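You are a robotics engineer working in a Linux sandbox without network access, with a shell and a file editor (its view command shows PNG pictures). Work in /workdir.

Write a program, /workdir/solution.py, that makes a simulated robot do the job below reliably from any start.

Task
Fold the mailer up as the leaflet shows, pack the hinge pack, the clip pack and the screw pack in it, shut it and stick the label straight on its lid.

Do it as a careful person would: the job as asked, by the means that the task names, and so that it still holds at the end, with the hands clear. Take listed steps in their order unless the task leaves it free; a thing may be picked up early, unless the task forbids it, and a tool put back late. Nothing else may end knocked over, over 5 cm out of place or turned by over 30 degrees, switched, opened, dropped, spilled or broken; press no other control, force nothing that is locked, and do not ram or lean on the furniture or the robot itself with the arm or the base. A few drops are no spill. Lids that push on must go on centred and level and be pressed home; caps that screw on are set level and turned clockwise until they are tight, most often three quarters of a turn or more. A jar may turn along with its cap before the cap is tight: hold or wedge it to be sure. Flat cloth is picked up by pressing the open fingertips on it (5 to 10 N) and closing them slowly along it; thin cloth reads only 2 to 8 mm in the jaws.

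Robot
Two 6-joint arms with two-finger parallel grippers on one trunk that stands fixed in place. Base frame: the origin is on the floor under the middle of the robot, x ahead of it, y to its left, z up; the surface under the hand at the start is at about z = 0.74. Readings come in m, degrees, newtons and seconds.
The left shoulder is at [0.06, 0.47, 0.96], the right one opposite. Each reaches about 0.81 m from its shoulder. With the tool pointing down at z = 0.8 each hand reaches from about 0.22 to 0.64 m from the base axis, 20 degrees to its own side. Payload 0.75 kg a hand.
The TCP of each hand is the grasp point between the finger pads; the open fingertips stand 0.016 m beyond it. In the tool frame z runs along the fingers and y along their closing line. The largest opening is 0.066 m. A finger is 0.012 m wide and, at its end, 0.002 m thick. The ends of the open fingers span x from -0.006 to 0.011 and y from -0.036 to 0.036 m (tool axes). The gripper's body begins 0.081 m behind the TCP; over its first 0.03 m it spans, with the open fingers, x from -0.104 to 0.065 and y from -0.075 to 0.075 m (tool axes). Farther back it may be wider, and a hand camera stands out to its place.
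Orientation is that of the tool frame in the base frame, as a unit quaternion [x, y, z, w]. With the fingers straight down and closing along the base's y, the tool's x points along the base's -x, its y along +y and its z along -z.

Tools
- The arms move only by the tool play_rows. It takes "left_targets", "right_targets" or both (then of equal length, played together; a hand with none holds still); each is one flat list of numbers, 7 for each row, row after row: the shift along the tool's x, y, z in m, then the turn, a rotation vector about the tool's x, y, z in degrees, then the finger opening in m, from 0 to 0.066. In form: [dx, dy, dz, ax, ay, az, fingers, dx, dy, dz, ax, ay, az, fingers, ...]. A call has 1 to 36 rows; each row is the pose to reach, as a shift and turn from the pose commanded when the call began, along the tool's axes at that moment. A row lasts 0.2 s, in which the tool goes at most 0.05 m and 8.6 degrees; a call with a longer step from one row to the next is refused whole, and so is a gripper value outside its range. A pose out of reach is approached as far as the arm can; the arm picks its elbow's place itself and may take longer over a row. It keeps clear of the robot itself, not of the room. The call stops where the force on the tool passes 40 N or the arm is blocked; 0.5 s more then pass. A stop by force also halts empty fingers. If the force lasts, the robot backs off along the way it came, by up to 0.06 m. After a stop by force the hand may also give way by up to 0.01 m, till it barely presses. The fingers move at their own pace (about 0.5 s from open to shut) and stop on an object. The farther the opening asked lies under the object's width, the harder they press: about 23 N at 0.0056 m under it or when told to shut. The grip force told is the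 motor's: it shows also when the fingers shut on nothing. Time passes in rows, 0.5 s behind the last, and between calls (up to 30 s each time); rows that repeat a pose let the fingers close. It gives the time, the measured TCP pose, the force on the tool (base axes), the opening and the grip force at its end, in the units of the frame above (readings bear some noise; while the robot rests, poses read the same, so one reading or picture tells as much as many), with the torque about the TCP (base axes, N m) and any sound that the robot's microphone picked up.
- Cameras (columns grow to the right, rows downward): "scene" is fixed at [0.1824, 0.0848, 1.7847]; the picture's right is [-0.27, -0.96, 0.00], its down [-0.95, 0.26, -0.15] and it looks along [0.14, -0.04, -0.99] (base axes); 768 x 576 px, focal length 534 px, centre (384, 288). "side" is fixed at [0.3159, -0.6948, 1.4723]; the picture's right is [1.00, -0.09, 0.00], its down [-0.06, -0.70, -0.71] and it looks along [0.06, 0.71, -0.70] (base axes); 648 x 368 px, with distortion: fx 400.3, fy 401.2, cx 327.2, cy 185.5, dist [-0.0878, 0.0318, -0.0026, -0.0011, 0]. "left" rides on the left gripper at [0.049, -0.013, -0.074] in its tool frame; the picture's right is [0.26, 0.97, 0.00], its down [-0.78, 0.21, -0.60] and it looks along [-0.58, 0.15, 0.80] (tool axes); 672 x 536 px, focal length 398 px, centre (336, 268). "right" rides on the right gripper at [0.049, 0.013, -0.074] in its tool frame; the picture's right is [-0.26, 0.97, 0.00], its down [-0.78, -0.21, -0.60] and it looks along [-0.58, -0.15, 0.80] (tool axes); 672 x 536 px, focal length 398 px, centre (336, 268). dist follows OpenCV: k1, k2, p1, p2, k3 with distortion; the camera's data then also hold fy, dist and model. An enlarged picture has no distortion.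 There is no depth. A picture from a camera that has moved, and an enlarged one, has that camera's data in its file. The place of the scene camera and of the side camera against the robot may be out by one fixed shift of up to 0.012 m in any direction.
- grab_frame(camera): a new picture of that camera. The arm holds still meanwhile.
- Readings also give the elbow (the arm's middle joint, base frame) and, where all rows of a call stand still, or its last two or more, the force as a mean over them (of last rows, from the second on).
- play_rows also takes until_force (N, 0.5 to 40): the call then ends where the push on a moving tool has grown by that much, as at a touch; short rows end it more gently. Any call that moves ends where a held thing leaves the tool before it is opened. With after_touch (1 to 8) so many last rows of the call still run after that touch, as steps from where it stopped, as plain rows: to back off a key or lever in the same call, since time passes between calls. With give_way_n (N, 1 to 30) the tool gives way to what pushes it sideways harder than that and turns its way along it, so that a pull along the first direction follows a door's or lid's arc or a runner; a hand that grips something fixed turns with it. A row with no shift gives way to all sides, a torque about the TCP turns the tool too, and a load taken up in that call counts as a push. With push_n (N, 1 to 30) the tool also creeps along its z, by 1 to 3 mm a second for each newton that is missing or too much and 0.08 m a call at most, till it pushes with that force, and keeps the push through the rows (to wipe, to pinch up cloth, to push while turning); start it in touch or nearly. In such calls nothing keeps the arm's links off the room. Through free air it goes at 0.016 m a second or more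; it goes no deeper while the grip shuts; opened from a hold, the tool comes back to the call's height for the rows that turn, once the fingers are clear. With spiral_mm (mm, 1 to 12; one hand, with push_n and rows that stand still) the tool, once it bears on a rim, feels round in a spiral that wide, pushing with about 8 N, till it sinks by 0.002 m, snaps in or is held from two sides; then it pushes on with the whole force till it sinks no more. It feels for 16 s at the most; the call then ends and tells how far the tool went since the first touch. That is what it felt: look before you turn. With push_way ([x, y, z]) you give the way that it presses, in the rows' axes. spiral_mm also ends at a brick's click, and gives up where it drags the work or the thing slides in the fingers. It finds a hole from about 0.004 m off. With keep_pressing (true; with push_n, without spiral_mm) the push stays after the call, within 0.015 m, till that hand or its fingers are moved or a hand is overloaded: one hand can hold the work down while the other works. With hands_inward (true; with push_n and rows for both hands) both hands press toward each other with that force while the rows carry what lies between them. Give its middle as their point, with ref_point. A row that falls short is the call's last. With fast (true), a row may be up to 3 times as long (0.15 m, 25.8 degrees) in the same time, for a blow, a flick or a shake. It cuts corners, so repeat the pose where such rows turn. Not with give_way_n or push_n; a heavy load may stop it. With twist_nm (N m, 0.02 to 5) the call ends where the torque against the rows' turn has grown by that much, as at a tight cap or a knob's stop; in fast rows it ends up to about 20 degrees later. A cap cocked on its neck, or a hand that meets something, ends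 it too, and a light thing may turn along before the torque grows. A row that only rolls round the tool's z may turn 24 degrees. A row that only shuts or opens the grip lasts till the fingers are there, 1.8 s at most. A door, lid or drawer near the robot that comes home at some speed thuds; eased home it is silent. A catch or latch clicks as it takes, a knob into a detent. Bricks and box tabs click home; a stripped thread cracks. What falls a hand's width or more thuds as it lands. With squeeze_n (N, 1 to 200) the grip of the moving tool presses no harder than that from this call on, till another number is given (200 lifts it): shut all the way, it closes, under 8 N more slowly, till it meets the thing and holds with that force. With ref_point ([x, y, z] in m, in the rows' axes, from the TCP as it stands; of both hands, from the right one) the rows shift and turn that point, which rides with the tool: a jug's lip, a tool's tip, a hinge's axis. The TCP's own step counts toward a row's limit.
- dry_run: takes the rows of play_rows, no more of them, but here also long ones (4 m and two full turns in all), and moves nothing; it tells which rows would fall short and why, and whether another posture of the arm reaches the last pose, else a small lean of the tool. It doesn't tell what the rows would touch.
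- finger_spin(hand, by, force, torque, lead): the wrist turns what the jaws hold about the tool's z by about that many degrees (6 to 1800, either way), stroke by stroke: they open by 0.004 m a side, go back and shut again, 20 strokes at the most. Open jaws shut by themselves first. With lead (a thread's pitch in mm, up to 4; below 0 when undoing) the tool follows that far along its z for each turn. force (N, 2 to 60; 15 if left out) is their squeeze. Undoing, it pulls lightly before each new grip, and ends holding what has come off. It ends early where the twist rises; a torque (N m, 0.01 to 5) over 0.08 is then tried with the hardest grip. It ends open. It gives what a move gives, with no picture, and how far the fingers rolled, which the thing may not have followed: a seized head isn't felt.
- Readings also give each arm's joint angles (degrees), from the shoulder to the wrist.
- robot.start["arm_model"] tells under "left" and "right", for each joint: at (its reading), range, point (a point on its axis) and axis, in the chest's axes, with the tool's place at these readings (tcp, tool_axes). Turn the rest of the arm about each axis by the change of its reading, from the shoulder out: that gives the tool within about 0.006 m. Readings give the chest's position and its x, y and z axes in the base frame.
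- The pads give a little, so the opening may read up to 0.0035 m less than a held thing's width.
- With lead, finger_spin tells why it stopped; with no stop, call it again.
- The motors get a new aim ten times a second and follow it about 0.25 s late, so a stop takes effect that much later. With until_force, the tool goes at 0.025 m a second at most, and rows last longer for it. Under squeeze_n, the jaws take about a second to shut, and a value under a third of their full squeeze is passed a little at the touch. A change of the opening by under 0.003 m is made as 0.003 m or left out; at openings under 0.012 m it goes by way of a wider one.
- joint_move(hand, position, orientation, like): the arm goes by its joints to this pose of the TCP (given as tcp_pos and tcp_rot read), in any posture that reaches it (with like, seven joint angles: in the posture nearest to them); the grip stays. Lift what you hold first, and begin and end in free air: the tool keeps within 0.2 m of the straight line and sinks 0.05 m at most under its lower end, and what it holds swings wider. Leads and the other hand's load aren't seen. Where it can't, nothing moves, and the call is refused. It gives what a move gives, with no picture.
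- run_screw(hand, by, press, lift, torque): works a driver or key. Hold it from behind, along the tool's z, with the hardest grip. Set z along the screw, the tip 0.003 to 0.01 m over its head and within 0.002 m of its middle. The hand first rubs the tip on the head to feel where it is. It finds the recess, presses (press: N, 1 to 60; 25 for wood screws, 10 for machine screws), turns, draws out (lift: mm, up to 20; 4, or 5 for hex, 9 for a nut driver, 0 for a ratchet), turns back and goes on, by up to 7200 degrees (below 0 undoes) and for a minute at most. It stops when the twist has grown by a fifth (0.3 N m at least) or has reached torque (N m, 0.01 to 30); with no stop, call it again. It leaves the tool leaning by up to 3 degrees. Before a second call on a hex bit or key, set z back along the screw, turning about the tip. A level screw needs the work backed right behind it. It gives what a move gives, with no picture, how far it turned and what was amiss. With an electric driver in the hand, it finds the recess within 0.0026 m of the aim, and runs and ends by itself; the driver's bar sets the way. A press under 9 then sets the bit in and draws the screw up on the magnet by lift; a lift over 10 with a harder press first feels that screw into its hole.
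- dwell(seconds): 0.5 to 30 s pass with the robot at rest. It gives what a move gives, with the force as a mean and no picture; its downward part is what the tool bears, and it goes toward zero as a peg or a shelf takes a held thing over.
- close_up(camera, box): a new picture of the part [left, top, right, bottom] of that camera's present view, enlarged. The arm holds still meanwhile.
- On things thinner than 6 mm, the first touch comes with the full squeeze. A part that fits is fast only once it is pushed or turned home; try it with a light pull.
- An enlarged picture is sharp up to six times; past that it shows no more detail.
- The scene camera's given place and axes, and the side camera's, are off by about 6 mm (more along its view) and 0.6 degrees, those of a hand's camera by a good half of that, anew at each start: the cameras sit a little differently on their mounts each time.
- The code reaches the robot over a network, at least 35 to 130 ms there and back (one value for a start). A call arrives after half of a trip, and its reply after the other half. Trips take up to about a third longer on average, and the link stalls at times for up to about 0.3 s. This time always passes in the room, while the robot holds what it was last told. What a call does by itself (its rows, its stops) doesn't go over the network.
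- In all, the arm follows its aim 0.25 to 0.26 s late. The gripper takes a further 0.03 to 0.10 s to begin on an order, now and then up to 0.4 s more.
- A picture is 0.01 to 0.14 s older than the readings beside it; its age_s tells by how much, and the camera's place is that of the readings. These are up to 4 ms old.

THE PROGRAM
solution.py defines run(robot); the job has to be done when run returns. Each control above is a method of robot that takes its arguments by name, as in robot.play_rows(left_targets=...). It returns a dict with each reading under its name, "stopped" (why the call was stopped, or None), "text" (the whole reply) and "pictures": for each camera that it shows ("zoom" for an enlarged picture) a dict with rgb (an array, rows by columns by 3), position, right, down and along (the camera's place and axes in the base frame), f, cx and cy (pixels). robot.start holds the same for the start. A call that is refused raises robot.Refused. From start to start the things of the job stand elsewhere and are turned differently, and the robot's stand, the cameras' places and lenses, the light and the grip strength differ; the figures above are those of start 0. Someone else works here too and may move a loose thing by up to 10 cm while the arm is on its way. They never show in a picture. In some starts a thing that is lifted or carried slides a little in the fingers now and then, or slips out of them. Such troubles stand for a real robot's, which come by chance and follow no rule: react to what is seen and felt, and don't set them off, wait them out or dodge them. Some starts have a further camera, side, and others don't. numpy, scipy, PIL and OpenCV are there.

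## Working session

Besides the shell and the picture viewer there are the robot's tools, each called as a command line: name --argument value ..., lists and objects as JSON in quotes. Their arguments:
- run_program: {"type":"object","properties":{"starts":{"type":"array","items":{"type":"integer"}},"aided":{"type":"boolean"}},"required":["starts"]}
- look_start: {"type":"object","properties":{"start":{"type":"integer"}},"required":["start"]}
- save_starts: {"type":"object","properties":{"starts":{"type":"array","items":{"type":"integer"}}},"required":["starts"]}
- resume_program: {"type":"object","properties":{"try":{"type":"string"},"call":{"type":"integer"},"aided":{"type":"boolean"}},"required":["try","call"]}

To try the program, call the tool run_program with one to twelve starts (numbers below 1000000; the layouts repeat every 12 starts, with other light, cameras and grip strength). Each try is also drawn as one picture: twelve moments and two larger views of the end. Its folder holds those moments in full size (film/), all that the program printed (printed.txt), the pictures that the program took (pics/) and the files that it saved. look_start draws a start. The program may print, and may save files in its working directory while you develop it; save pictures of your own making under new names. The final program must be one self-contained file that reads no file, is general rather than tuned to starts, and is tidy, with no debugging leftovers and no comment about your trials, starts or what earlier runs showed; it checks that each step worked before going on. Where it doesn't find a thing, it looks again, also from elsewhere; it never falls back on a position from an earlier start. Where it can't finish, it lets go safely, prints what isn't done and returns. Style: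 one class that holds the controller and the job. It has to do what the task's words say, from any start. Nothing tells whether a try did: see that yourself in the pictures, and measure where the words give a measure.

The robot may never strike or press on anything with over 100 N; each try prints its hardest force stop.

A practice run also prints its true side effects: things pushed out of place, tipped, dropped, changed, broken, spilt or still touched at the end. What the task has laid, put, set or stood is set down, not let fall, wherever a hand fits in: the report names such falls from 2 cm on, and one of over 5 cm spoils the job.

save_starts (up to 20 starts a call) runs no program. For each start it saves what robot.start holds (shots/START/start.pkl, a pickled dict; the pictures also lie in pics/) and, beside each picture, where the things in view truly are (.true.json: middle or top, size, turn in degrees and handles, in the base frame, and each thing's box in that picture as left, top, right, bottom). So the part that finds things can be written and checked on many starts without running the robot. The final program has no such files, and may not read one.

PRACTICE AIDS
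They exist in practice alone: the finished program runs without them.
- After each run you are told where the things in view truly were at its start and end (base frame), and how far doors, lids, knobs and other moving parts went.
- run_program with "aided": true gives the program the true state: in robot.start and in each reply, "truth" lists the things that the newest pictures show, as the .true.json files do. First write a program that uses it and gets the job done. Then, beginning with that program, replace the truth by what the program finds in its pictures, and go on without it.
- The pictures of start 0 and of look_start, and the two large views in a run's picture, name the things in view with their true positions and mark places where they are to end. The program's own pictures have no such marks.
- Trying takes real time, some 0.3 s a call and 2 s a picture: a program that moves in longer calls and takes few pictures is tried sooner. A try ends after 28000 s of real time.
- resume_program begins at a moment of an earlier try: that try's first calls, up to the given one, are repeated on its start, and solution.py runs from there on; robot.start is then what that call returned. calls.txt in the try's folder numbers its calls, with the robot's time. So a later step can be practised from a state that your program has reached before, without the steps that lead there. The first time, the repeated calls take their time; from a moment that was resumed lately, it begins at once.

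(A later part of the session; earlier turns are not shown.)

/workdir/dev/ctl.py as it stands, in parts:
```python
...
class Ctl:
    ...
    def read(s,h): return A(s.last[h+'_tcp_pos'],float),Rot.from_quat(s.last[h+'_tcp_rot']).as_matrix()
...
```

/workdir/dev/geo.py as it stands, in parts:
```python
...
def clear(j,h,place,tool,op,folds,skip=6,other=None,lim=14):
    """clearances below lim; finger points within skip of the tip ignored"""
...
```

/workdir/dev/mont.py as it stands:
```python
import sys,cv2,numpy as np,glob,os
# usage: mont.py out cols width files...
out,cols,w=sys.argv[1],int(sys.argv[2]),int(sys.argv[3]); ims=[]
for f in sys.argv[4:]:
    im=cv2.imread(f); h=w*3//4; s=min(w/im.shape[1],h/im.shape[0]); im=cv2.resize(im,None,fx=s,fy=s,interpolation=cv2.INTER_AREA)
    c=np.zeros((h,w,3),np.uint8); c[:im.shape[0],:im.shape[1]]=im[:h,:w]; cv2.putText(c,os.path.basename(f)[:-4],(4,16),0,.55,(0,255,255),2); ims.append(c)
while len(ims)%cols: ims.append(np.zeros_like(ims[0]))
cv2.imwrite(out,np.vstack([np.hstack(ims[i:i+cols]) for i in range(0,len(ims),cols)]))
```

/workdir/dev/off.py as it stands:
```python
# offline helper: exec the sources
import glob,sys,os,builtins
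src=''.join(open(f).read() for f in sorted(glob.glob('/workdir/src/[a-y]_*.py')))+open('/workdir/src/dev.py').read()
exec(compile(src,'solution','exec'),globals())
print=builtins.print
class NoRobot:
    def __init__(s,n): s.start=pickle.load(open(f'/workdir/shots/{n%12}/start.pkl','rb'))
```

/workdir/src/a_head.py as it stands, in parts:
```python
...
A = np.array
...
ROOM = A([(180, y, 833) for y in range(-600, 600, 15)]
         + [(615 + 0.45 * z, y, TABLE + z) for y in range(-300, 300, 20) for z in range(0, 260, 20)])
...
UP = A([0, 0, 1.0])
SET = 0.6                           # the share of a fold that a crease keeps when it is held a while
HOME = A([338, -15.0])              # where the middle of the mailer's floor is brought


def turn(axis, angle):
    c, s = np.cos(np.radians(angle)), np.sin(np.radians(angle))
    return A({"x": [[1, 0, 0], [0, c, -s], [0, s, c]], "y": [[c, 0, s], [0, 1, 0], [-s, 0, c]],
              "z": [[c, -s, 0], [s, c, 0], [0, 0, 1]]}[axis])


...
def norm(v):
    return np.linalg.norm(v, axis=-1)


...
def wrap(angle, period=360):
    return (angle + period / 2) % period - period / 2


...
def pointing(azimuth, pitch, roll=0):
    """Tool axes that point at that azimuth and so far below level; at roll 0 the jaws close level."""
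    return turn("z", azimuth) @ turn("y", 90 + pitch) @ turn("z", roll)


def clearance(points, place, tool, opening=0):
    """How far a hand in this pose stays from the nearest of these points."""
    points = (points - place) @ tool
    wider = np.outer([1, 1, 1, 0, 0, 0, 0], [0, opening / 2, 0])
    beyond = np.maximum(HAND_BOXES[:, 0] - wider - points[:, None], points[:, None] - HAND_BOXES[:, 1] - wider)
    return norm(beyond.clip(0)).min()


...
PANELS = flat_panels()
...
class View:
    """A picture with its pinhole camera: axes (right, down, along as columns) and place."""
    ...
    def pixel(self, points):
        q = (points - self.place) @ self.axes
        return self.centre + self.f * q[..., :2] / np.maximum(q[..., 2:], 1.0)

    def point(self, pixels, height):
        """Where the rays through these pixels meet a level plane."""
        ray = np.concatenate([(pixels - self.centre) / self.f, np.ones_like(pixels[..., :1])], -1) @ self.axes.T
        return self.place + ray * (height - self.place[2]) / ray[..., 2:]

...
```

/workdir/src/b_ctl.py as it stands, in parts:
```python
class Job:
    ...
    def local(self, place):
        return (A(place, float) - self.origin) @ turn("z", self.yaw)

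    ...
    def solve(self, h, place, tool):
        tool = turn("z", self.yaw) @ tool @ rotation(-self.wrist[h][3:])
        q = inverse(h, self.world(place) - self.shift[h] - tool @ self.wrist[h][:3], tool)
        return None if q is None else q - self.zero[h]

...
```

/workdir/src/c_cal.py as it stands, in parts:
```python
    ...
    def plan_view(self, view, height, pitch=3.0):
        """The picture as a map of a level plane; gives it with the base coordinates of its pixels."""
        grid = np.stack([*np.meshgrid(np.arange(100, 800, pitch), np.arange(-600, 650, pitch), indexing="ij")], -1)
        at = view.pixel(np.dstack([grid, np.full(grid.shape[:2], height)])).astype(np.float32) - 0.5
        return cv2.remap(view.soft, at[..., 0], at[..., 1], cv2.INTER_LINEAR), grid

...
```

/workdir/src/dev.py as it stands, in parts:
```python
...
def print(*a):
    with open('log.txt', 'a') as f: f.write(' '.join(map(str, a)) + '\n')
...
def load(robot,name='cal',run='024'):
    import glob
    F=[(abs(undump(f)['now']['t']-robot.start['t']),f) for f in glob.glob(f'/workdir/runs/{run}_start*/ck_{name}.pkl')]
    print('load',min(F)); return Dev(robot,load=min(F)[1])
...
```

View /workdir/tmp/a.png

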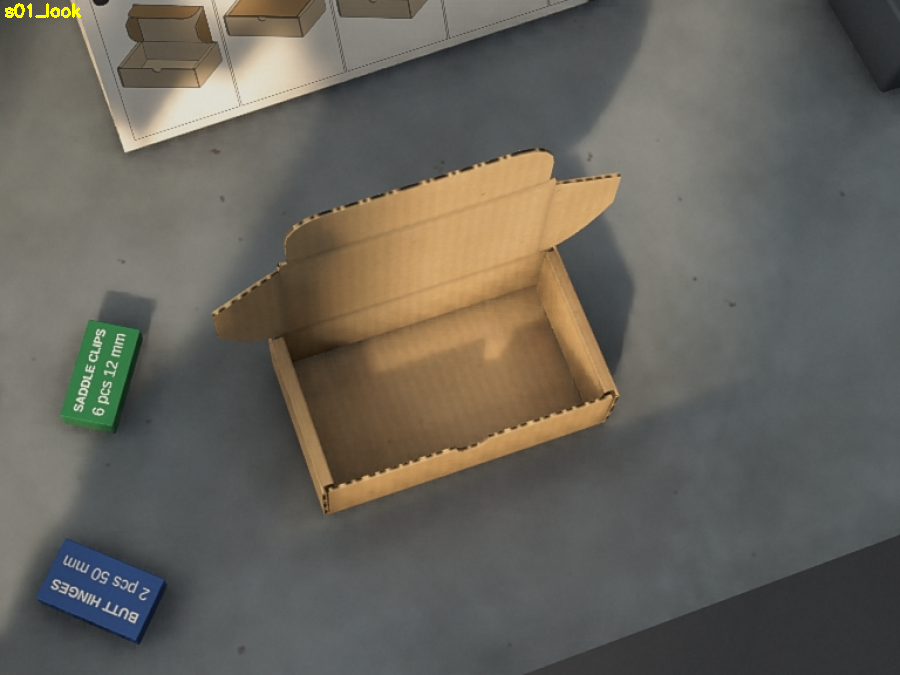

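```bash
cd /workdir; python3 - <<'E'
import json,glob
for s in (0,4,11):
    T=json.load(open(glob.glob(f'/workdir/shots/{s}/pics/*scene*.true.json')[0]))
    T=T if isinstance(T,list) else T.get('things',T)
    for t in T:
        if 'mailer' not in t['name'] or 'inside' in t['name']: print(s,t)
E
ls shots/0 shots/0/pics; cat dev/geo.py | head -60
```

```text
0 {'name': 'hinge pack', 'centre': [0.272, 0.342, 0.748], 'size': [0.07, 0.042, 0.017], 'yaw': -142.0, 'tilt': 0, 'foot_top_z': [0.74, 0.757], 'box': [228, 339, 271, 378]}
0 {'name': 'mailer inside', 'top': [0.321, 0.055, 0.743], 'size': [0.152, 0.081], 'yaw': -78.0}
0 {'name': 'clip pack', 'centre': [0.572, 0.273, 0.748], 'size': [0.07, 0.036, 0.017], 'yaw': -105.0, 'tilt': 0, 'foot_top_z': [0.74, 0.757], 'box': [229, 196, 266, 216]}
0 {'name': 'screw pack', 'centre': [0.392, 0.307, 0.748], 'size': [0.055, 0.036, 0.017], 'yaw': 17.0, 'tilt': 0, 'foot_top_z': [0.74, 0.757], 'box': [237, 279, 268, 312]}
0 {'name': 'label', 'centre': [0.462, -0.352, 0.815], 'size': [0.06, 0.085, 0.0], 'yaw': -79.0, 'tilt': 0, 'foot_top_z': [0.814, 0.816], 'box': [544, 139, 593, 190]}
4 {'name': 'hinge pack', 'centre': [0.326, 0.297, 0.748], 'size': [0.07, 0.042, 0.017], 'yaw': 48.0, 'tilt': 0, 'foot_top_z': [0.74, 0.757], 'box': [273, 365, 315, 400]}
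4 {'name': 'mailer inside', 'top': [0.442, 0.049, 0.743], 'size': [0.152, 0.081], 'yaw': 132.0}
4 {'name': 'clip pack', 'centre': [0.466, 0.257, 0.748], 'size': [0.07, 0.036, 0.017], 'yaw': -32.0, 'tilt': 0, 'foot_top_z': [0.74, 0.757], 'box': [293, 320, 302, 331]}
4 {'name': 'screw pack', 'centre': [0.52, 0.369, 0.748], 'size': [0.055, 0.036, 0.017], 'yaw': -151.0, 'tilt': 0, 'foot_top_z': [0.74, 0.757], 'box': [218, 291, 236, 315]}
4 {'name': 'label', 'centre': [0.499, -0.4, 0.815], 'size': [0.06, 0.085, 0.0], 'yaw': -89.0, 'tilt': 0, 'foot_top_z': [0.814, 0.816], 'box': [559, 171, 603, 205]}
11 {'name': 'hinge pack', 'centre': [0.405, 0.233, 0.748], 'size': [0.07, 0.042, 0.017], 'yaw': 148.0, 'tilt': 0, 'foot_top_z': [0.74, 0.757], 'box': [248, 325, 285, 369]}
11 {'name': 'mailer inside', 'top': [0.346, 0.011, 0.743], 'size': [0.152, 0.081], 'yaw': -81.0}
11 {'name': 'clip pack', 'centre': [0.309, 0.279, 0.748], 'size': [0.07, 0.036, 0.017], 'yaw': -5.0, 'tilt': 0, 'foot_top_z': [0.74, 0.757], 'box': [237, 382, 261, 425]}
11 {'name': 'screw pack', 'centre': [0.574, 0.427, 0.748], 'size': [0.055, 0.036, 0.017], 'yaw': 124.0, 'tilt': 0, 'foot_top_z': [0.74, 0.757], 'box': [133, 270, 148, 290]}
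11 {'name': 'label', 'centre': [0.455, -0.428, 0.815], 'size': [0.06, 0.085, 0.0], 'yaw': -66.0, 'tilt': 0, 'foot_top_z': [0.814, 0.816], 'box': [592, 217, 648, 269]}
shots/0:
pics
start.pkl

shots/0/pics:
000_left.json
000_left.png
000_left.true.json
000_right.json
000_right.png
000_right.true.json
000_scene.json
000_scene.png
000_scene.true.json
000_side.json
000_side.png
000_side.true.json
exec(open('/workdir/dev/off.py').read())
from scipy.spatial import cKDTree
HAND_HULL=HAND
from functools import lru_cache
def boxpts(x,y,z,d=7):
    g=[np.linspace(a,b,max(2,int(abs(b-a)/d)+1)) for a,b in (x,y,z)]
    P=np.stack(np.meshgrid(*g,indexing='ij'),-1); m=np.ones(P.shape[:3],bool); m[1:-1,1:-1,1:-1]=False
    return P[m]
BODY={'rail':boxpts((-35,20),(-76,76),(-97,-125)),'cam':boxpts((30,64),(-24,24),(-82,-112)),'d405':np.vstack([boxpts((-104,-60),(-22,22),(-97,-150)),boxpts((-115,-30),(-22,22),(-125,-160))]),
      'body':boxpts((-38,38),(-32,32),(-125,-250),10)}
@lru_cache(None)
def cloud(op):
    c=Job.finger_points(op,np.r_[0,1.5,3:90:3]); c[...,1]=c[...,1].clip(-op/2-36,op/2+36); c[...,0]=c[...,0].clip(-32,20)
    P=[];L=[]
    for k,nm in ((0,'f-'),(1,'f+')):
        for u in (0,.25,.5,.75,1):
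            for v in (0,.25,.5,.75,1):
                if u in (0,1) or v in (0,1):
                    p=(c[:,k,0,0]*(1-u)+c[:,k,1,0]*u)*(1-v)+(c[:,k,0,1]*(1-u)+c[:,k,1,1]*u)*v
                    P.append(p); L+=[f'{nm}{-z:.0f}' for z in p[:,2]]
    for n,p in BODY.items(): P.append(p); L+=[n]*len(p)
    return np.vstack(P),A(L)
def polydist(p,poly):
    a=poly; b=np.roll(poly,-1,0); d=b-a; ok=norm(d)>1e-6; a,d,b=a[ok],d[ok],b[ok]
    r=p[:,None]-a; t=((r*d).sum(-1)/(d*d).sum(-1)).clip(0,1); dist=norm(r-t[...,None]*d).min(1)
    cross=((a[:,1]>p[:,None,1])!=(b[:,1]>p[:,None,1]))&(p[:,None,0]<a[:,0]+d[:,0]*(p[:,None,1]-a[:,1])/(d[:,1]+1e-12))
    return np.where(cross.sum(1)%2==1,0,dist)
def nm(k): return k if isinstance(k,str) else k[0].replace(' ear','E')+'LR'[k[1]>0]
def clear(j,h,place,tool,op,folds,skip=6,other=None,lim=14):
    """clearances below lim; finger points within skip of the tip ignored"""
    P,L=cloud(round(op)); keep=-P[:,2]>=skip; L=L[keep]; P=P[keep]@tool.T+place; out={}
    def note(n,d):
        i=d.argmin()
        if d[i]<lim: out[n]=(round(float(d[i]),1),str(L[i]))
    for k,(ax,sh,poly) in panels(folds).items():
        q=(P-sh)@ax; near=abs(q[:,2]-1.5)<lim+2
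        if ax[2,2]>.9999 and abs(sh[2])<.01: continue
        d=np.full(len(P),99.)
        if near.any(): d[near]=np.hypot(polydist(q[near,:2],poly),q[near,2]-1.5)-1.5
        note(nm(k),d)
    note('table',P[:,2]+np.where(np.char.startswith(L,'f'),lim-1,-3))
    W=j.world(P)
    note('stand',np.hypot((W[:,0]-180).clip(0),(W[:,2]-833).clip(0)))
    note('leaflet',(615+(W[:,2]-740)*.45-W[:,0])*.9+(abs(W[:,1])-260).clip(0))
    note('feeder',np.sqrt((W[:,1]+266).clip(0)**2+(W[:,2]-818).clip(0)**2+(325-W[:,0]).clip(0)**2))
    note('packs',np.hypot((175-W[:,1]).clip(0),(W[:,2]-757).clip(0))+2)
    if other is not None:
        Q=cloud(round(other[2]))[0]@other[1].T+other[0]; note('hand',cKDTree(Q).query(P)[0]-15)
    q=j.solve(h,A(place,float),tool)
    if q is None: out['REACH']=(-99,'')
    else:
        m=np.minimum(q-JOINT_MIN,JOINT_MAX-q); m[2]=q[2]-22; 
        if m.min()<8: out['joint']=(round(float(m.min()),1),int(m.argmin()))
        if abs(q[4])<15: out['sing']=(round(abs(q[4])),'')
    return out,q
def draw(j,hands,folds,eye=(300,-500,400),at=(0,20,50),f=900,size=(520,420)):
    eye=A(eye,float); z=A(at)-eye; z/=norm(z); x=np.cross(z,[0,1e-3,1]); x/=norm(x); R=np.c_[x,np.cross(z,x),z]
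    pr=lambda P:(lambda q:(q[:,:2]/q[:,2:]*f+A(size)/2,q[:,2]))((P-eye)@R)
    im=np.full((size[1],size[0],3),235,np.uint8); items=[]
    for k,(ax,sh,poly) in panels(folds).items():
```

```bash
cd /workdir; python3 dev/mont.py tmp/a.png 4 480 $(for i in 0 1 2 3 4 5 6 7 8 9 10 11; do echo shots/$i/pics/000_scene.png; done); cat dev/off.py; sed -n 60,100p dev/geo.py; cat dev/sim.py | head -70
```

```text
# offline helper: exec the sources
import glob,sys,os,builtins
src=''.join(open(f).read() for f in sorted(glob.glob('/workdir/src/[a-y]_*.py')))+open('/workdir/src/dev.py').read()
exec(compile(src,'solution','exec'),globals())
print=builtins.print
class NoRobot:
    def __init__(s,n): s.start=pickle.load(open(f'/workdir/shots/{n%12}/start.pkl','rb'))
    for k,(ax,sh,poly) in panels(folds).items():
        u,d=pr(np.c_[poly,np.full(len(poly),1.5)]@ax.T+sh); s=.6+.4*abs(ax[:,2]@[.3,-.5,.8])
        items.append((d.mean()+(1e3 if ax[2,2]>.999 else 0),u,(110*s,170*s,220*s)))
    for place,tool,op in hands:
        P,L=cloud(round(op)); G=A([l[:2] for l in L])
        for g in set(G):
            u,d=pr(P[G==g]@tool.T+place); items.append((d.mean(),cv2.convexHull(u.astype(np.float32))[:,0],(90,90,90) if g[0]=='f' else (170,150,150)))
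    for d,u,c in sorted(items,key=lambda t:-t[0]):
        u=np.round(u).astype(np.int32); o=im.copy(); cv2.fillPoly(o,[u],c); im=cv2.addWeighted(o,.8,im,.2,0); cv2.polylines(im,[u],True,(0,0,0),1,cv2.LINE_AA)
    return im
def sheet(ims,cols=3,path='/workdir/tmp/a.png'):
    ims=ims+[ims[0]*0]*(-len(ims)%cols); cv2.imwrite(path,np.vstack([np.hstack(ims[i:i+cols]) for i in range(0,len(ims),cols)]))
J=Job(NoRobot(0)); J.origin=A([335,-20,740.]); J.yaw=-90.
exec(open('/workdir/dev/geo.py').read())
class Sim(Job):
    """kinematic dry run: prints low clearances per call"""
    lim=9; verbose=0
    def __init__(s,x=380,folds=None):
        super().__init__(NoRobot(0)); s.origin=A([x,-15,740.]); s.yaw=-90.; s.folds={**dict.fromkeys(list(PANELS)[1:],0.),**(folds or {})}; s.moving=(); s.on=False; s.t=0
        s.adrift=set(); s.park(*HANDS); s.on=True
    def call(s,name,**a): s.t+=a.get('seconds',0); return {'stopped':None,'text':''}
    def joints(s,h): return s.goal[h] if h in s.goal else super().joints(h)
    def opening(s,h): return s.grip[h]
    def ang(s,*a): pass
    def show(s,*a): pass
    def snap(s,*a,**k): pass
    def drag(s,*a,**k):
        on=s.on; s.on=False; super().drag(*a,**k); s.on=on
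    def fold(s,h,panel,*a,**k):
        s.moving=(nm(panel),); s.mv=(h,panel,s.folds[panel],A([s.stroke(h,panel,a[0],x)[0] for x in range(-40,170)])); s.top=-99
        super().fold(h,panel,*a,**k); s.moving=()
    def play(s,plans,ways=None,**o):
        import inspect
        who='<'.join(f'{f.function}:{f.lineno}' if f.function not in('go','fly') else f.function for f in inspect.stack()[1:4])
        worst={}; n=max(map(len,plans.values())); s.t+=.2*n+.6
        for k in range(n):
            for h,p in plans.items(): s.goal[h],s.grip[h],s.push[h]=p[min(k,len(p)-1)]
            if not s.on: continue
            if s.moving:
                hh,pn,r0,P=s.mv; x=norm(P-s.aim(hh)[0]).argmin()-40; s.top=max(s.top,x); s.folds[pn]=max(x,r0,SET*s.top)
            for h in plans:
                if len(plans)==2 and s.push[h][2]<-10 and n>1 and norm(plans[h][0][0]-plans[h][-1][0])<1e-6: continue
                q=s.goal[h]; c,_=clear(s,h,*s.aim(h),s.grip[h],s.folds,skip=14,other=(*s.aim(OTHER[h]),s.grip[OTHER[h]]),lim=s.lim+6)
                for x in ('sing','joint','REACH'): c.pop(x,0)
                c={a:v for a,v in c.items() if (v[0]<s.lim or a in('stand','leaflet','hand')) and not(a in s.moving)}
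                if q[4]<24: c['q4']=(round(q[4]),'')
                m=np.minimum(q-JOINT_MIN,JOINT_MAX-q); m[2]=q[2]-24
                if m.min()<7: c['joint']=(round(m.min()),int(m.argmin()))
                for a,v in c.items():
                    if v[0]<worst.get((h[0],a),(99,))[0]: worst[h[0],a]=(*v,f'{k+1}/{n}')
        if worst or s.verbose: print(who,' '.join(f'{h}:{a}={v[0]}({v[1]},{v[2]})' for (h,a),v in worst.items()), *([s.goal[h].round() for h in plans] if s.verbose or 1 else []))
```

View /workdir/tmp/a.png

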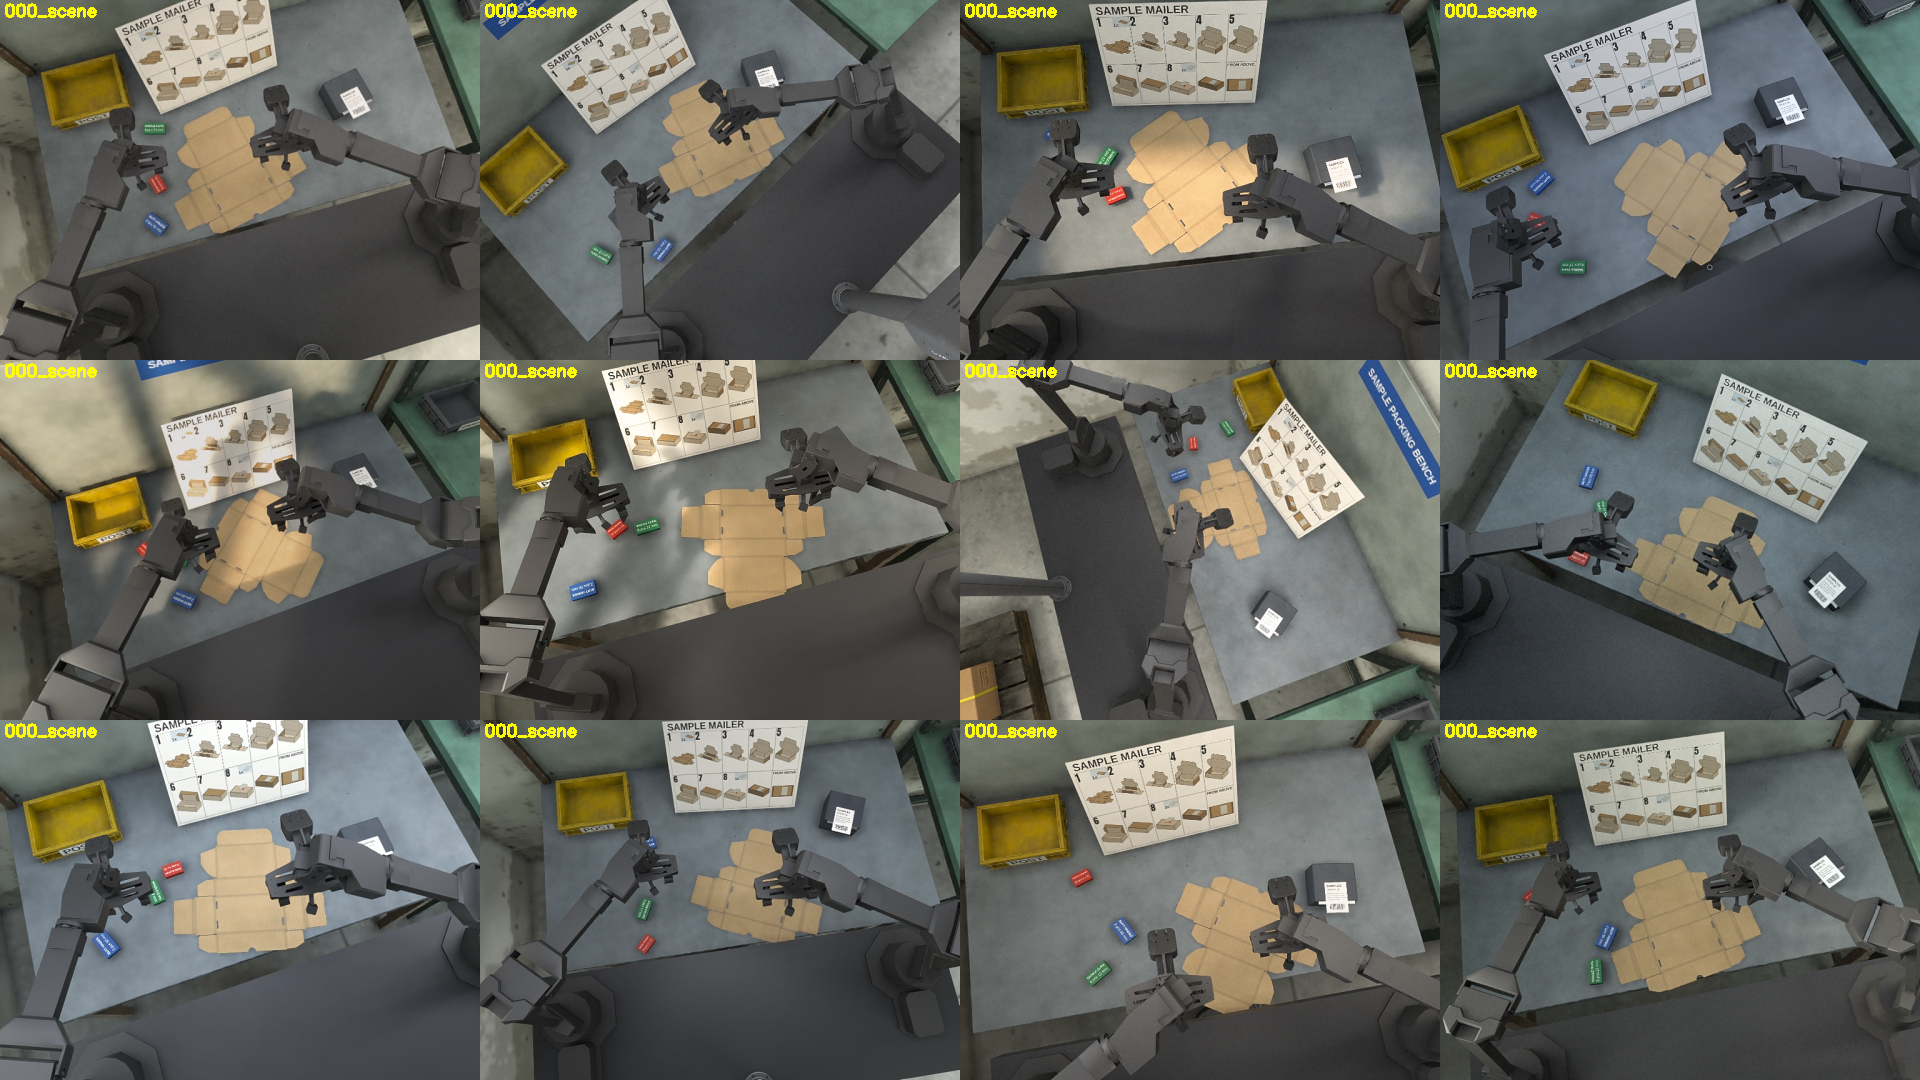

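```bash
cd /workdir; python3 - <<'E'
p='src/a_head.py'; s=open(p).read()
s=s.replace('''HOME = A([338, -15.0])              # where the middle of the mailer's floor is brought
''','''HOME = A([338, -15.0])              # where the middle of the mailer's floor is brought
# Each pack: its strongest colour and by how much at least, its size, and its place on the mailer's floor.
PACKS = {"hinge pack": (2, 0.28, (70, 42, 17), (46, 6)), "clip pack": (1, 0.2, (70, 36, 17), (-49, 6)),
         "screw pack": (0, 0.45, (55, 36, 17), (-3, 6))}
CUBE = A(list(product((-0.5, 0.5), (-0.5, 0.5), (0, 1))))
''')
open(p,'w').write(s)
E
cat > src/f_pack.py <<'E'

    # ------------------------------------------------------------------ the packs
    def find_pack(self, view, name):
        """Where a view shows a pack: its foot in the base frame, its yaw and its size as it lies; or None."""
        channel, least, (length, width, height), _ = PACKS[name]
        own = view.soft[..., channel]
        mask = (own - np.delete(view.soft, channel, 2).max(2)) / (own + 20) > least
        mask = cv2.morphologyEx(mask.astype(np.uint8), cv2.MORPH_CLOSE, np.ones((7, 7), np.uint8))
        ways, found = A([turn("z", angle)[:2, 0] for angle in range(0, 360, 10)]).T, []
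        for blob in cv2.findContours(mask, cv2.RETR_EXTERNAL, cv2.CHAIN_APPROX_SIMPLE)[0]:
            pixels = cv2.convexHull(blob)[:, 0] + 0.5
            outline = view.point(pixels, self.table + height)
            middle, area = outline.mean(0), cv2.contourArea(outline[:, :2].astype(np.float32))
            if not (0.25 < area / (length * width) < 3 and 170 < middle[0] < 760 and abs(middle[1]) < 640):
                continue
            scale = norm(middle - view.place) / view.f
            for size, yaw in product(A([(length, width, height), (length, height, width)]), (0, 60, 120)):
                def misfit(x):
                    corners = (CUBE * size) @ turn("z", x[2]).T + [x[0], x[1], self.table]
                    return scale * ((view.pixel(corners) @ ways).max(0) - (pixels @ ways).max(0) - 0.5)
                fit = least_squares(misfit, [*middle[:2], yaw], loss="cauchy", f_scale=1.5, max_nfev=30)
                found.append((fit.cost + 25 * (size[2] > height), A([*fit.x[:2], self.table]), fit.x[2], size))
        self.cost = min(found, key=lambda f: f[0])[0] if found else None
        return min(found, key=lambda f: f[0])[1:] if found else None
E
cat > tmp/p1.py <<'E'
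exec(open('/workdir/dev/off.py').read())
import json
for n in range(12):
    r=NoRobot(n); j=Job(r)
    for cam in ('scene','left'):
        v=View(r.start['pictures'][cam]); T={t['name']:t for t in (lambda T:T if isinstance(T,list) else T['things'])(json.load(open(f'shots/{n}/pics/000_{cam}.true.json')))}
        o=[]
        for name in PACKS:
            f=j.find_pack(v,name); t=T.get(name)
            if f is None: o.append(f"{name[:5]} none"+('(seen)' if t else '')); continue
            o.append(f"{name[:5]} c={j.cost:.0f} h={f[2][2]} "+(f"{(f[0][:2]-1000*A(t['centre'][:2])).round()} {wrap(f[1]-t['yaw'],180):.0f}" if t else f'?{f[0].round()}'))
        print(n,cam,' | '.join(o))
ims=[]
for n in range(12):
    r=NoRobot(n); j=Job(r); im,g=j.plan_view(j.scene,740+90,2.); im=im.astype(np.uint8)[::-1,::-1].copy()[:200,:260]
    for x in (600,650,700): cv2.line(im,(0,int((800-x)/2)),(260,int((800-x)/2)),(255,0,0),1)
    for y in (300,400,500): cv2.line(im,(int((650-y)/2),0),(int((650-y)/2),200),(255,0,0),1)
    ims.append(im[:,:,::-1])
cv2.imwrite('tmp/a.png',np.vstack([np.hstack(ims[i:i+4]) for i in (0,4,8)]))
E
python3 tmp/p1.py
```

```text
0 scene hinge c=80 h=17 [ -9. -16.] 5 | clip  c=52 h=17 [-6. -7.] -1 | screw c=50 h=17 [ -9. -13.] 2
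0 left hinge none(seen) | clip  c=43 h=17 [-23.   9.] 5 | screw c=47 h=17 [-22. -12.] 6
1 scene hinge c=58 h=17 [10.  6.] -2 | clip  c=70 h=17 [8. 7.] -5 | screw none(seen)
1 left hinge none(seen) | clip  c=18 h=17 [-14.  26.] 6 | screw c=28 h=17 [-2. 24.] 4
2 scene hinge none(seen) | clip  c=86 h=17 [-12.  -3.] 5 | screw c=48 h=17 [-9. -2.] -5
2 left hinge c=78 h=17 [-31. -28.] -7 | clip  c=36 h=17 [-18. -14.] -0 | screw c=26 h=17 [-17. -12.] -3
3 scene hinge c=36 h=17 [ 1. -0.] -0 | clip  c=86 h=17 [-2. -3.] -5 | screw none(seen)
3 left hinge c=32 h=17 [ 5. 10.] -2 | clip  c=67 h=17 [ 2. 14.] -2 | screw c=26 h=17 [ 7. 13.] -2
4 scene hinge c=64 h=17 [14.  9.] -4 | clip  none(seen) | screw c=117 h=17 [ 9. 13.] -15
4 left hinge c=39 h=17 [12. 15.] 1 | clip  c=26 h=17 [11. 18.] 2 | screw c=12 h=17 [12. 19.] 1
5 scene hinge c=68 h=17 [ 4. -0.] 3 | clip  c=33 h=17 [7. 4.] -0 | screw c=42 h=36 [0. 1.] -1
5 left hinge c=36 h=17 [29. 17.] -6 | clip  c=27 h=17 [6. 2.] -7 | screw c=21 h=17 [17. -1.] -6
6 scene hinge c=68 h=42 [13. -9.] -1 | clip  c=69 h=17 [ 9. -7.] -4 | screw c=77 h=17 [ 10. -10.] 5
6 left hinge c=17 h=17 [11. 12.] 1 | clip  c=4 h=17 [24. 22.] -2 | screw c=32 h=17 [15. 17.] -0
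7 scene hinge c=55 h=17 [ 2. -6.] 4 | clip  c=137 h=17 [ 34. -13.] -72 | screw c=87 h=36 [ -6. -16.] 33
7 left hinge c=99 h=17 [20. -1.] 40 | clip  c=25 h=17 [11.  4.] 2 | screw c=35 h=17 [ 6. -3.] 2
8 scene hinge c=38 h=17 [3. 8.] 1 | clip  c=82 h=17 [10. 10.] 4 | screw c=45 h=36 [3. 9.] 3
8 left hinge c=5 h=17 [-16.  19.] 3 | clip  c=68 h=17 [-18.  22.] -0 | screw c=99 h=17 [-6. 46.] -26
9 scene hinge c=153 h=42 [ 32. -19.] -73 | clip  c=60 h=36 [ 9. -6.] -4 | screw c=61 h=36 [ 7. -6.] 6
9 left hinge c=35 h=17 [ -0. -19.] 0 | clip  c=43 h=17 [  1. -13.] 0 | screw none(seen)
10 scene hinge c=77 h=17 [-12.  13.] 3 | clip  c=45 h=17 [-8. 13.] -2 | screw c=53 h=17 [-9. 15.] 4
10 left hinge c=67 h=17 [-12. -15.] -2 | clip  c=45 h=17 [-16. -23.] -2 | screw c=61 h=17 [-31. -18.] -7
11 scene hinge c=48 h=17 [-7.  8.] 3 | clip  c=45 h=17 [-7.  8.] 2 | screw none(seen)
11 left hinge c=96 h=17 [16. 13.] -43 | clip  none(seen) | screw c=78 h=17 [19. -5.] 86
```

View /workdir/tmp/a.png

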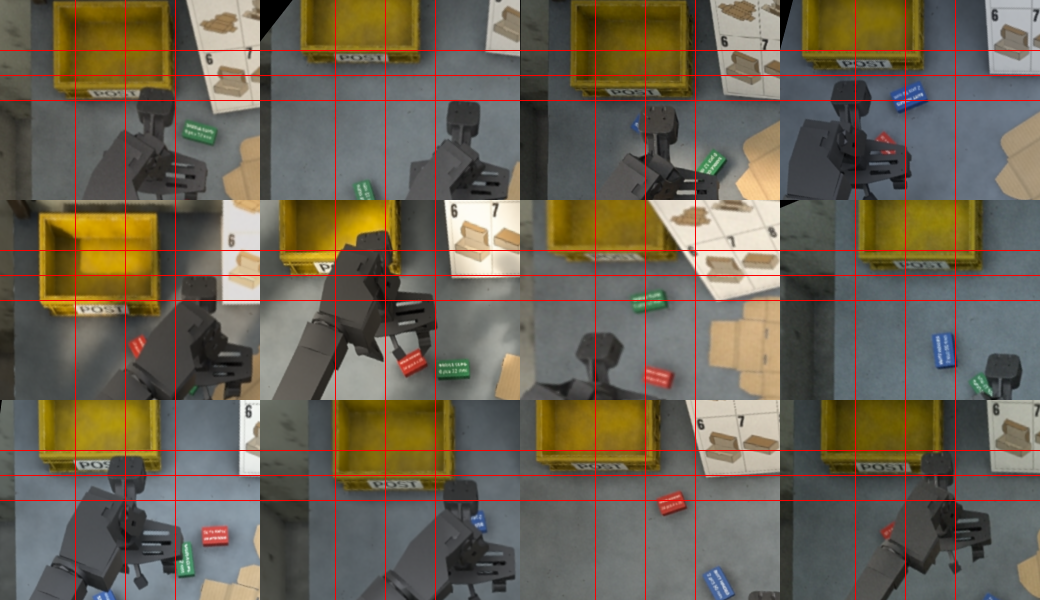

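```bash
cd /workdir; cat > tmp/p2.py <<'E'
exec(open('/workdir/dev/geo.py').read())
j=J; j.origin=A([380,40,740.]); 
F={k:90. for k in list(PANELS)[1:] if k not in('lid','tuck') and k[0]!='wing'}; j.folds={**dict.fromkeys(list(PANELS)[1:],0.),**F}
for pitch,roll in ((50,180),(58,180),(66,180),(74,180),(50,0),(55,0)):
  for x in (-49,0,46):
    for dy in (0,-10):
      tool=pointing(90,pitch,roll); c,q=clear(j,'left',A([x,6+dy,9.]),tool,46,j.folds,skip=0,lim=20)
      c.pop('table',0)
      if dy==0 or roll==0: print(pitch,roll,x,dy,None if q is None else q.round(),c)
def ok(x,y,yaw,pitch,roll):
    for flip in (0,180):
        tool=pointing(yaw+flip-j.yaw,pitch,roll); p=j.local([x,y,747])
        q=j.solve('left',p,tool); q2=j.solve('left',p+60*UP,tool)
        if q is not None and q2 is not None and q[2]>26 and min(q[4],q2[4])>15 and clearance(j.local(ROOM),p,tool,66)>10: return True
    return False
for opts in ([(66,180)],[(66,180),(58,180),(74,180)],[(66,180),(58,180),(74,180),(52,0)]):
  print(opts)
  for x in range(640,220,-50):
    print(x,' '.join(f"{sum(any(ok(x,y,a,*o) for o in opts) for a in range(0,180,10)):2d}" for y in range(560,140,-50)))
E
python3 tmp/p2.py
```

```text
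50 180 -49 0 [ 64.  40. 102. -67.  39. -61.] {'front': (-1.4, 'f-72'), 'frontEL': (-1.3, 'f-51'), 'backEL': (11.3, 'f-27'), 'outerL': (-1.3, 'f-57'), 'topL': (-1.1, 'f-57'), 'innerL': (-1.4, 'f-51'), 'stand': (15.1, 'd405')}
50 180 0 0 [ 67.  46.  89. -59.  44. -70.] {'front': (-1.4, 'f-72'), 'stand': (15.1, 'd405')}
50 180 46 0 [ 69.  52.  76. -52.  49. -77.] {'front': (-1.4, 'f-72'), 'frontER': (-1.2, 'f+57'), 'backER': (13.5, 'f+30'), 'outerR': (-1.3, 'f+63'), 'topR': (-1.2, 'f+57'), 'innerR': (-1.1, 'f+48'), 'stand': (15.1, 'd405')}
58 180 -49 0 [ 61.  39.  99. -51.  37. -78.] {'front': (-0.3, 'f-69'), 'frontEL': (-1.3, 'f-51'), 'backEL': (8.7, 'f-30'), 'outerL': (-1.3, 'f-57'), 'topL': (-0.9, 'f-48'), 'innerL': (-1.4, 'f-51')}
58 180 0 0 [ 64.  45.  87. -45.  43. -84.] {'front': (-0.3, 'f+69')}
58 180 46 0 [ 66.  51.  73. -40.  49. -89.] {'front': (-0.3, 'f+69'), 'frontER': (-1.2, 'f+57'), 'backER': (11.3, 'f+33'), 'outerR': (-1.3, 'f+63'), 'topR': (-0.9, 'f+48'), 'innerR': (-1.5, 'f+60')}
66 180 -49 0 [ 58.  39.  96. -35.  37. -96.] {'front': (5.0, 'f-69'), 'frontEL': (-1.3, 'f-51'), 'backEL': (7.4, 'f-33'), 'outerL': (-1.3, 'f-57'), 'topL': (-1.4, 'f-54'), 'innerL': (-1.4, 'f-51')}
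66 180 0 0 [ 61.  45.  83. -31.  44. -98.] {'front': (5.0, 'f-69')}
66 180 46 0 [  64.   52.   69.  -28.   52. -101.] {'front': (5.0, 'f-69'), 'frontER': (-1.2, 'f+57'), 'backER': (10.1, 'f+33'), 'outerR': (-1.3, 'f+63'), 'topR': (-1.4, 'f+54'), 'innerR': (-1.5, 'f+60')}
74 180 -49 0 [  55.   40.   91.  -20.   42. -111.] {'front': (15.4, 'f-69'), 'lid': (7.6, 'cam'), 'frontEL': (-1.3, 'f-51'), 'backEL': (6.4, 'f-33'), 'wingL': (15.6, 'cam'), 'outerL': (-1.2, 'f-57'), 'topL': (-1.4, 'f-57'), 'innerL': (-1.4, 'f-51')}
74 180 0 0 [  58.   46.   78.  -18.   49. -110.] {'front': (15.4, 'f-69'), 'lid': (7.6, 'cam')}
74 180 46 0 [  61.   53.   63.  -17.   57. -111.] {'front': (15.4, 'f-69'), 'lid': (7.6, 'cam'), 'frontER': (0.4, 'f+54'), 'backER': (9.2, 'f+36'), 'wingR': (18.2, 'cam'), 'outerR': (1.3, 'f+57'), 'topR': (-1.4, 'f+57'), 'innerR': (-1.1, 'f+48')}
50 0 -49 0 [ 64.  40. 102. -66.  39. 118.] {'front': (-0.4, 'f-72'), 'frontEL': (-1.3, 'f+51'), 'backEL': (9.5, 'f+30'), 'outerL': (-1.4, 'f+72'), 'topL': (-1.5, 'f+45'), 'innerL': (-1.4, 'f+51')}
50 0 -49 -10 [ 65.  40. 103. -67.  39. 119.] {'front': (-0.6, 'f-57'), 'frontEL': (-1.3, 'f+51'), 'backEL': (16.3, 'f+24'), 'outerL': (-1.3, 'f+57'), 'topL': (-1.5, 'f+45'), 'innerL': (-1.4, 'f+51')}
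50 0 0 0 [ 66.  46.  89. -58.  44. 110.] {'front': (-0.4, 'f+72')}
50 0 0 -10 [ 67.  45.  90. -59.  44. 111.] {'front': (-0.6, 'f-57')}
50 0 46 0 [ 68.  52.  75. -52.  49. 103.] {'front': (-0.4, 'f+72'), 'frontER': (-1.2, 'f-57'), 'backER': (12.0, 'f-30'), 'outerR': (-1.3, 'f-63'), 'topR': (-1.3, 'f-51'), 'innerR': (-1.5, 'f-60')}
50 0 46 -10 [ 69.  51.  77. -52.  50. 104.] {'front': (-0.6, 'f-57'), 'frontER': (-1.2, 'f-57'), 'backER': (18.2, 'f-27'), 'outerR': (-1.3, 'f-63'), 'topR': (-1.3, 'f-51'), 'innerR': (-1.1, 'f-48')}
55 0 -49 0 [ 62.  39. 100. -57.  37. 108.] {'front': (1.1, 'f-75'), 'lid': (16.9, 'd405'), 'frontEL': (-1.3, 'f+51'), 'backEL': (8.4, 'f+30'), 'outerL': (-1.4, 'f+72'), 'topL': (-1.4, 'f+72'), 'innerL': (-1.4, 'f+51')}
55 0 -49 -10 [ 63.  39. 101. -57.  37. 109.] {'front': (-1.0, 'f+63'), 'frontEL': (-1.3, 'f+51'), 'backEL': (14.3, 'f+27'), 'outerL': (-1.3, 'f+57'), 'topL': (-0.6, 'f+45'), 'innerL': (-1.4, 'f+51')}
55 0 0 0 [ 65.  45.  88. -50.  43. 101.] {'front': (1.1, 'f-75'), 'lid': (16.9, 'd405')}
55 0 0 -10 [ 66.  44.  89. -50.  43. 103.] {'front': (-1.0, 'f+63')}
55 0 46 0 [ 67.  52.  74. -44.  49.  95.] {'front': (1.1, 'f-75'), 'lid': (16.9, 'd405'), 'frontER': (-1.2, 'f-57'), 'backER': (11.1, 'f-30'), 'outerR': (-1.3, 'f-63'), 'topR': (-1.4, 'f-72'), 'innerR': (-1.5, 'f-60')}
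55 0 46 -10 [ 68.  51.  75. -45.  49.  97.] {'front': (-1.0, 'f+63'), 'frontER': (-1.2, 'f-57'), 'backER': (16.3, 'f-27'), 'outerR': (-1.3, 'f-63'), 'topR': (-1.4, 'f-63'), 'innerR': (-1.1, 'f-48')}
[(66, 180)]
640 17 18 17 17 10  3  0  0  0
590 17 18 17 18 17 14  5  5  5
540 18 18 18 18 18 17 18 17 18
490 18 18 18 18 18 16 17 18 18
440 18 18 18 18 18 18 18 18 18
390 18 18 18 18 18 18 18 18 18
340 18 18 18 18 18 18 18 18 18
290 18 18 18 18 18 18 18 18 18
240 13 11 12 12 11 12 12 11 12
[(66, 180), (58, 180), (74, 180)]
640 17 18 17 18 11  4  0  0  0
590 17 18 18 18 17 14  5  5  5
540 18 18 18 18 18 17 18 17 18
490 18 18 18 18 18 18 18 18 18
440 18 18 18 18 18 18 18 18 18
390 18 18 18 18 18 18 18 18 18
340 18 18 18 18 18 18 18 18 18
290 18 18 18 18 18 18 18 18 18
240 15 13 13 13 13 13 13 13 13
[(66, 180), (58, 180), (74, 180), (52, 0)]
640 17 18 17 18 11  4  0  0  0
590 17 18 18 18 17 14  5  5  5
540 18 18 18 18 18 17 18 17 18
490 18 18 18 18 18 18 18 18 18
440 18 18 18 18 18 18 18 18 18
390 18 18 18 18 18 18 18 18 18
340 18 18 18 18 18 18 18 18 18
290 18 18 18 18 18 18 18 18 18
240 15 13 13 13 13 13 13 13 13
```

```bash
cd /workdir; cat > tmp/p2.py <<'E'
exec(open('/workdir/dev/geo.py').read())
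j=J; j.origin=A([380,40,740.]); 
F={k:90. for k in list(PANELS)[1:] if k not in('lid','tuck') and k[0]!='wing'}; j.folds={**dict.fromkeys(list(PANELS)[1:],0.),**F}
for pitch in (68,70,72):
  for x,op,tilt in ((-49,42,13),(-3,42,0),(46,48,-13)):
      tool=turn('y',tilt)@pointing(90,pitch,180); c,q=clear(j,'left',A([x,6,12.]),tool,op,j.folds,skip=0,lim=20)
      c.pop('table',0); print(pitch,x,None if q is None else q.round(),c)
def ok(x,y,yaw,pitch,roll):
    for flip in (0,180):
        tool=pointing(yaw+flip-j.yaw,pitch,roll); p=j.local([x,y,747])
        q=j.solve('left',p,tool); q2=j.solve('left',p+60*UP,tool)
        if q is not None and q2 is not None and q[2]>26 and min(q[4],q2[4])>15 and clearance(j.local(ROOM[:80]),p,tool,66)>10: return True
    return False
for opts in ([(70,180)],[(70,180),(58,180),(80,180),(90,180)]):
  print(opts)
  for x in (690,640,590,540,440,340,290,260,240,220):
    print(x,' '.join(f"{sum(any(ok(x,y,a,*o) for o in opts) for a in range(0,180,10)):2d}" for y in range(560,90,-50)))
E
python3 tmp/p2.py
```

```text
68 -49 [  60.   45.   83.  -31.   56. -104.] {'front': (0.5, 'f+78'), 'lid': (17.9, 'cam'), 'frontEL': (11.5, 'f-48'), 'backEL': (18.7, 'f-24'), 'outerL': (13.0, 'f-51'), 'topL': (6.3, 'f-51'), 'innerL': (6.3, 'f-51')}
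68 -3 [  60.   44.   83.  -27.   45. -101.] {'front': (9.7, 'f-66'), 'lid': (17.9, 'cam')}
68 46 [ 61.  45.  82. -24.  33. -99.] {'front': (-0.0, 'f-78'), 'lid': (17.9, 'cam'), 'frontER': (11.8, 'f+48'), 'backER': (18.9, 'f+24'), 'outerR': (13.2, 'f+51'), 'topR': (6.5, 'f+48'), 'innerR': (6.5, 'f+48')}
70 -49 [  60.   45.   82.  -29.   57. -106.] {'front': (3.4, 'f+78'), 'lid': (14.4, 'cam'), 'frontEL': (12.2, 'f-45'), 'backEL': (18.6, 'f-24'), 'outerL': (13.6, 'f-51'), 'topL': (6.8, 'f-48'), 'innerL': (6.8, 'f-48')}
70 -3 [  60.   45.   82.  -24.   46. -105.] {'front': (12.1, 'f-66'), 'lid': (14.4, 'cam')}
70 46 [  60.   46.   81.  -20.   34. -103.] {'front': (2.9, 'f-78'), 'lid': (14.4, 'cam'), 'frontER': (12.4, 'f+45'), 'backER': (18.8, 'f+24'), 'outerR': (13.9, 'f+51'), 'topR': (7.1, 'f+48'), 'innerR': (7.1, 'f+48')}
72 -49 [  59.   45.   80.  -26.   58. -108.] {'front': (6.3, 'f+78'), 'lid': (11.0, 'cam'), 'frontEL': (12.9, 'f-45'), 'backEL': (18.5, 'f-24'), 'outerL': (14.2, 'f-48'), 'topL': (7.4, 'f-48'), 'innerL': (7.4, 'f-48')}
72 -3 [  59.   45.   81.  -21.   47. -108.] {'front': (14.6, 'f-66'), 'lid': (11.0, 'cam')}
72 46 [  59.   46.   80.  -16.   35. -108.] {'front': (5.8, 'f-78'), 'lid': (11.0, 'cam'), 'frontER': (13.2, 'f+45'), 'backER': (18.8, 'f+24'), 'outerR': (14.4, 'f+48'), 'topR': (7.7, 'f+45'), 'innerR': (7.7, 'f+45')}
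[(70, 180)]
690 10 11 11 12 10  8  4  0  0  0
640 17 18 17 18 17 16 14 12  6  0
590 17 18 17 18 17 18 17 18 14 10
540 18 18 18 18 18 18 18 17 17 16
440 18 18 18 18 18 18 18 18 18 18
340 18 18 18 18 18 18 18 18 18 18
290 18 18 18 18 18 18 18 18 18 18
260 17 17 17 17 17 17 17 17 17 17
240 12 11 11 11 11 11 11 11 11 11
220  9  7  7  7  7  7  7  7  7  7
[(70, 180), (58, 180), (80, 180), (90, 180)]
690 12 13 12 12 12 11  8  6  4  0
640 18 18 18 18 18 16 14 12  9  6
590 18 18 18 18 18 18 18 18 14 12
540 18 18 18 18 18 18 18 18 18 17
440 18 18 18 18 18 18 18 18 18 18
340 18 18 18 18 18 18 18 18 18 18
290 18 18 18 18 18 18 18 18 18 18
260 18 18 18 18 18 18 18 18 18 18
240 15 13 13 13 13 13 13 13 13 13
220 13  9  9  9  9  9  9  9  9  9
```

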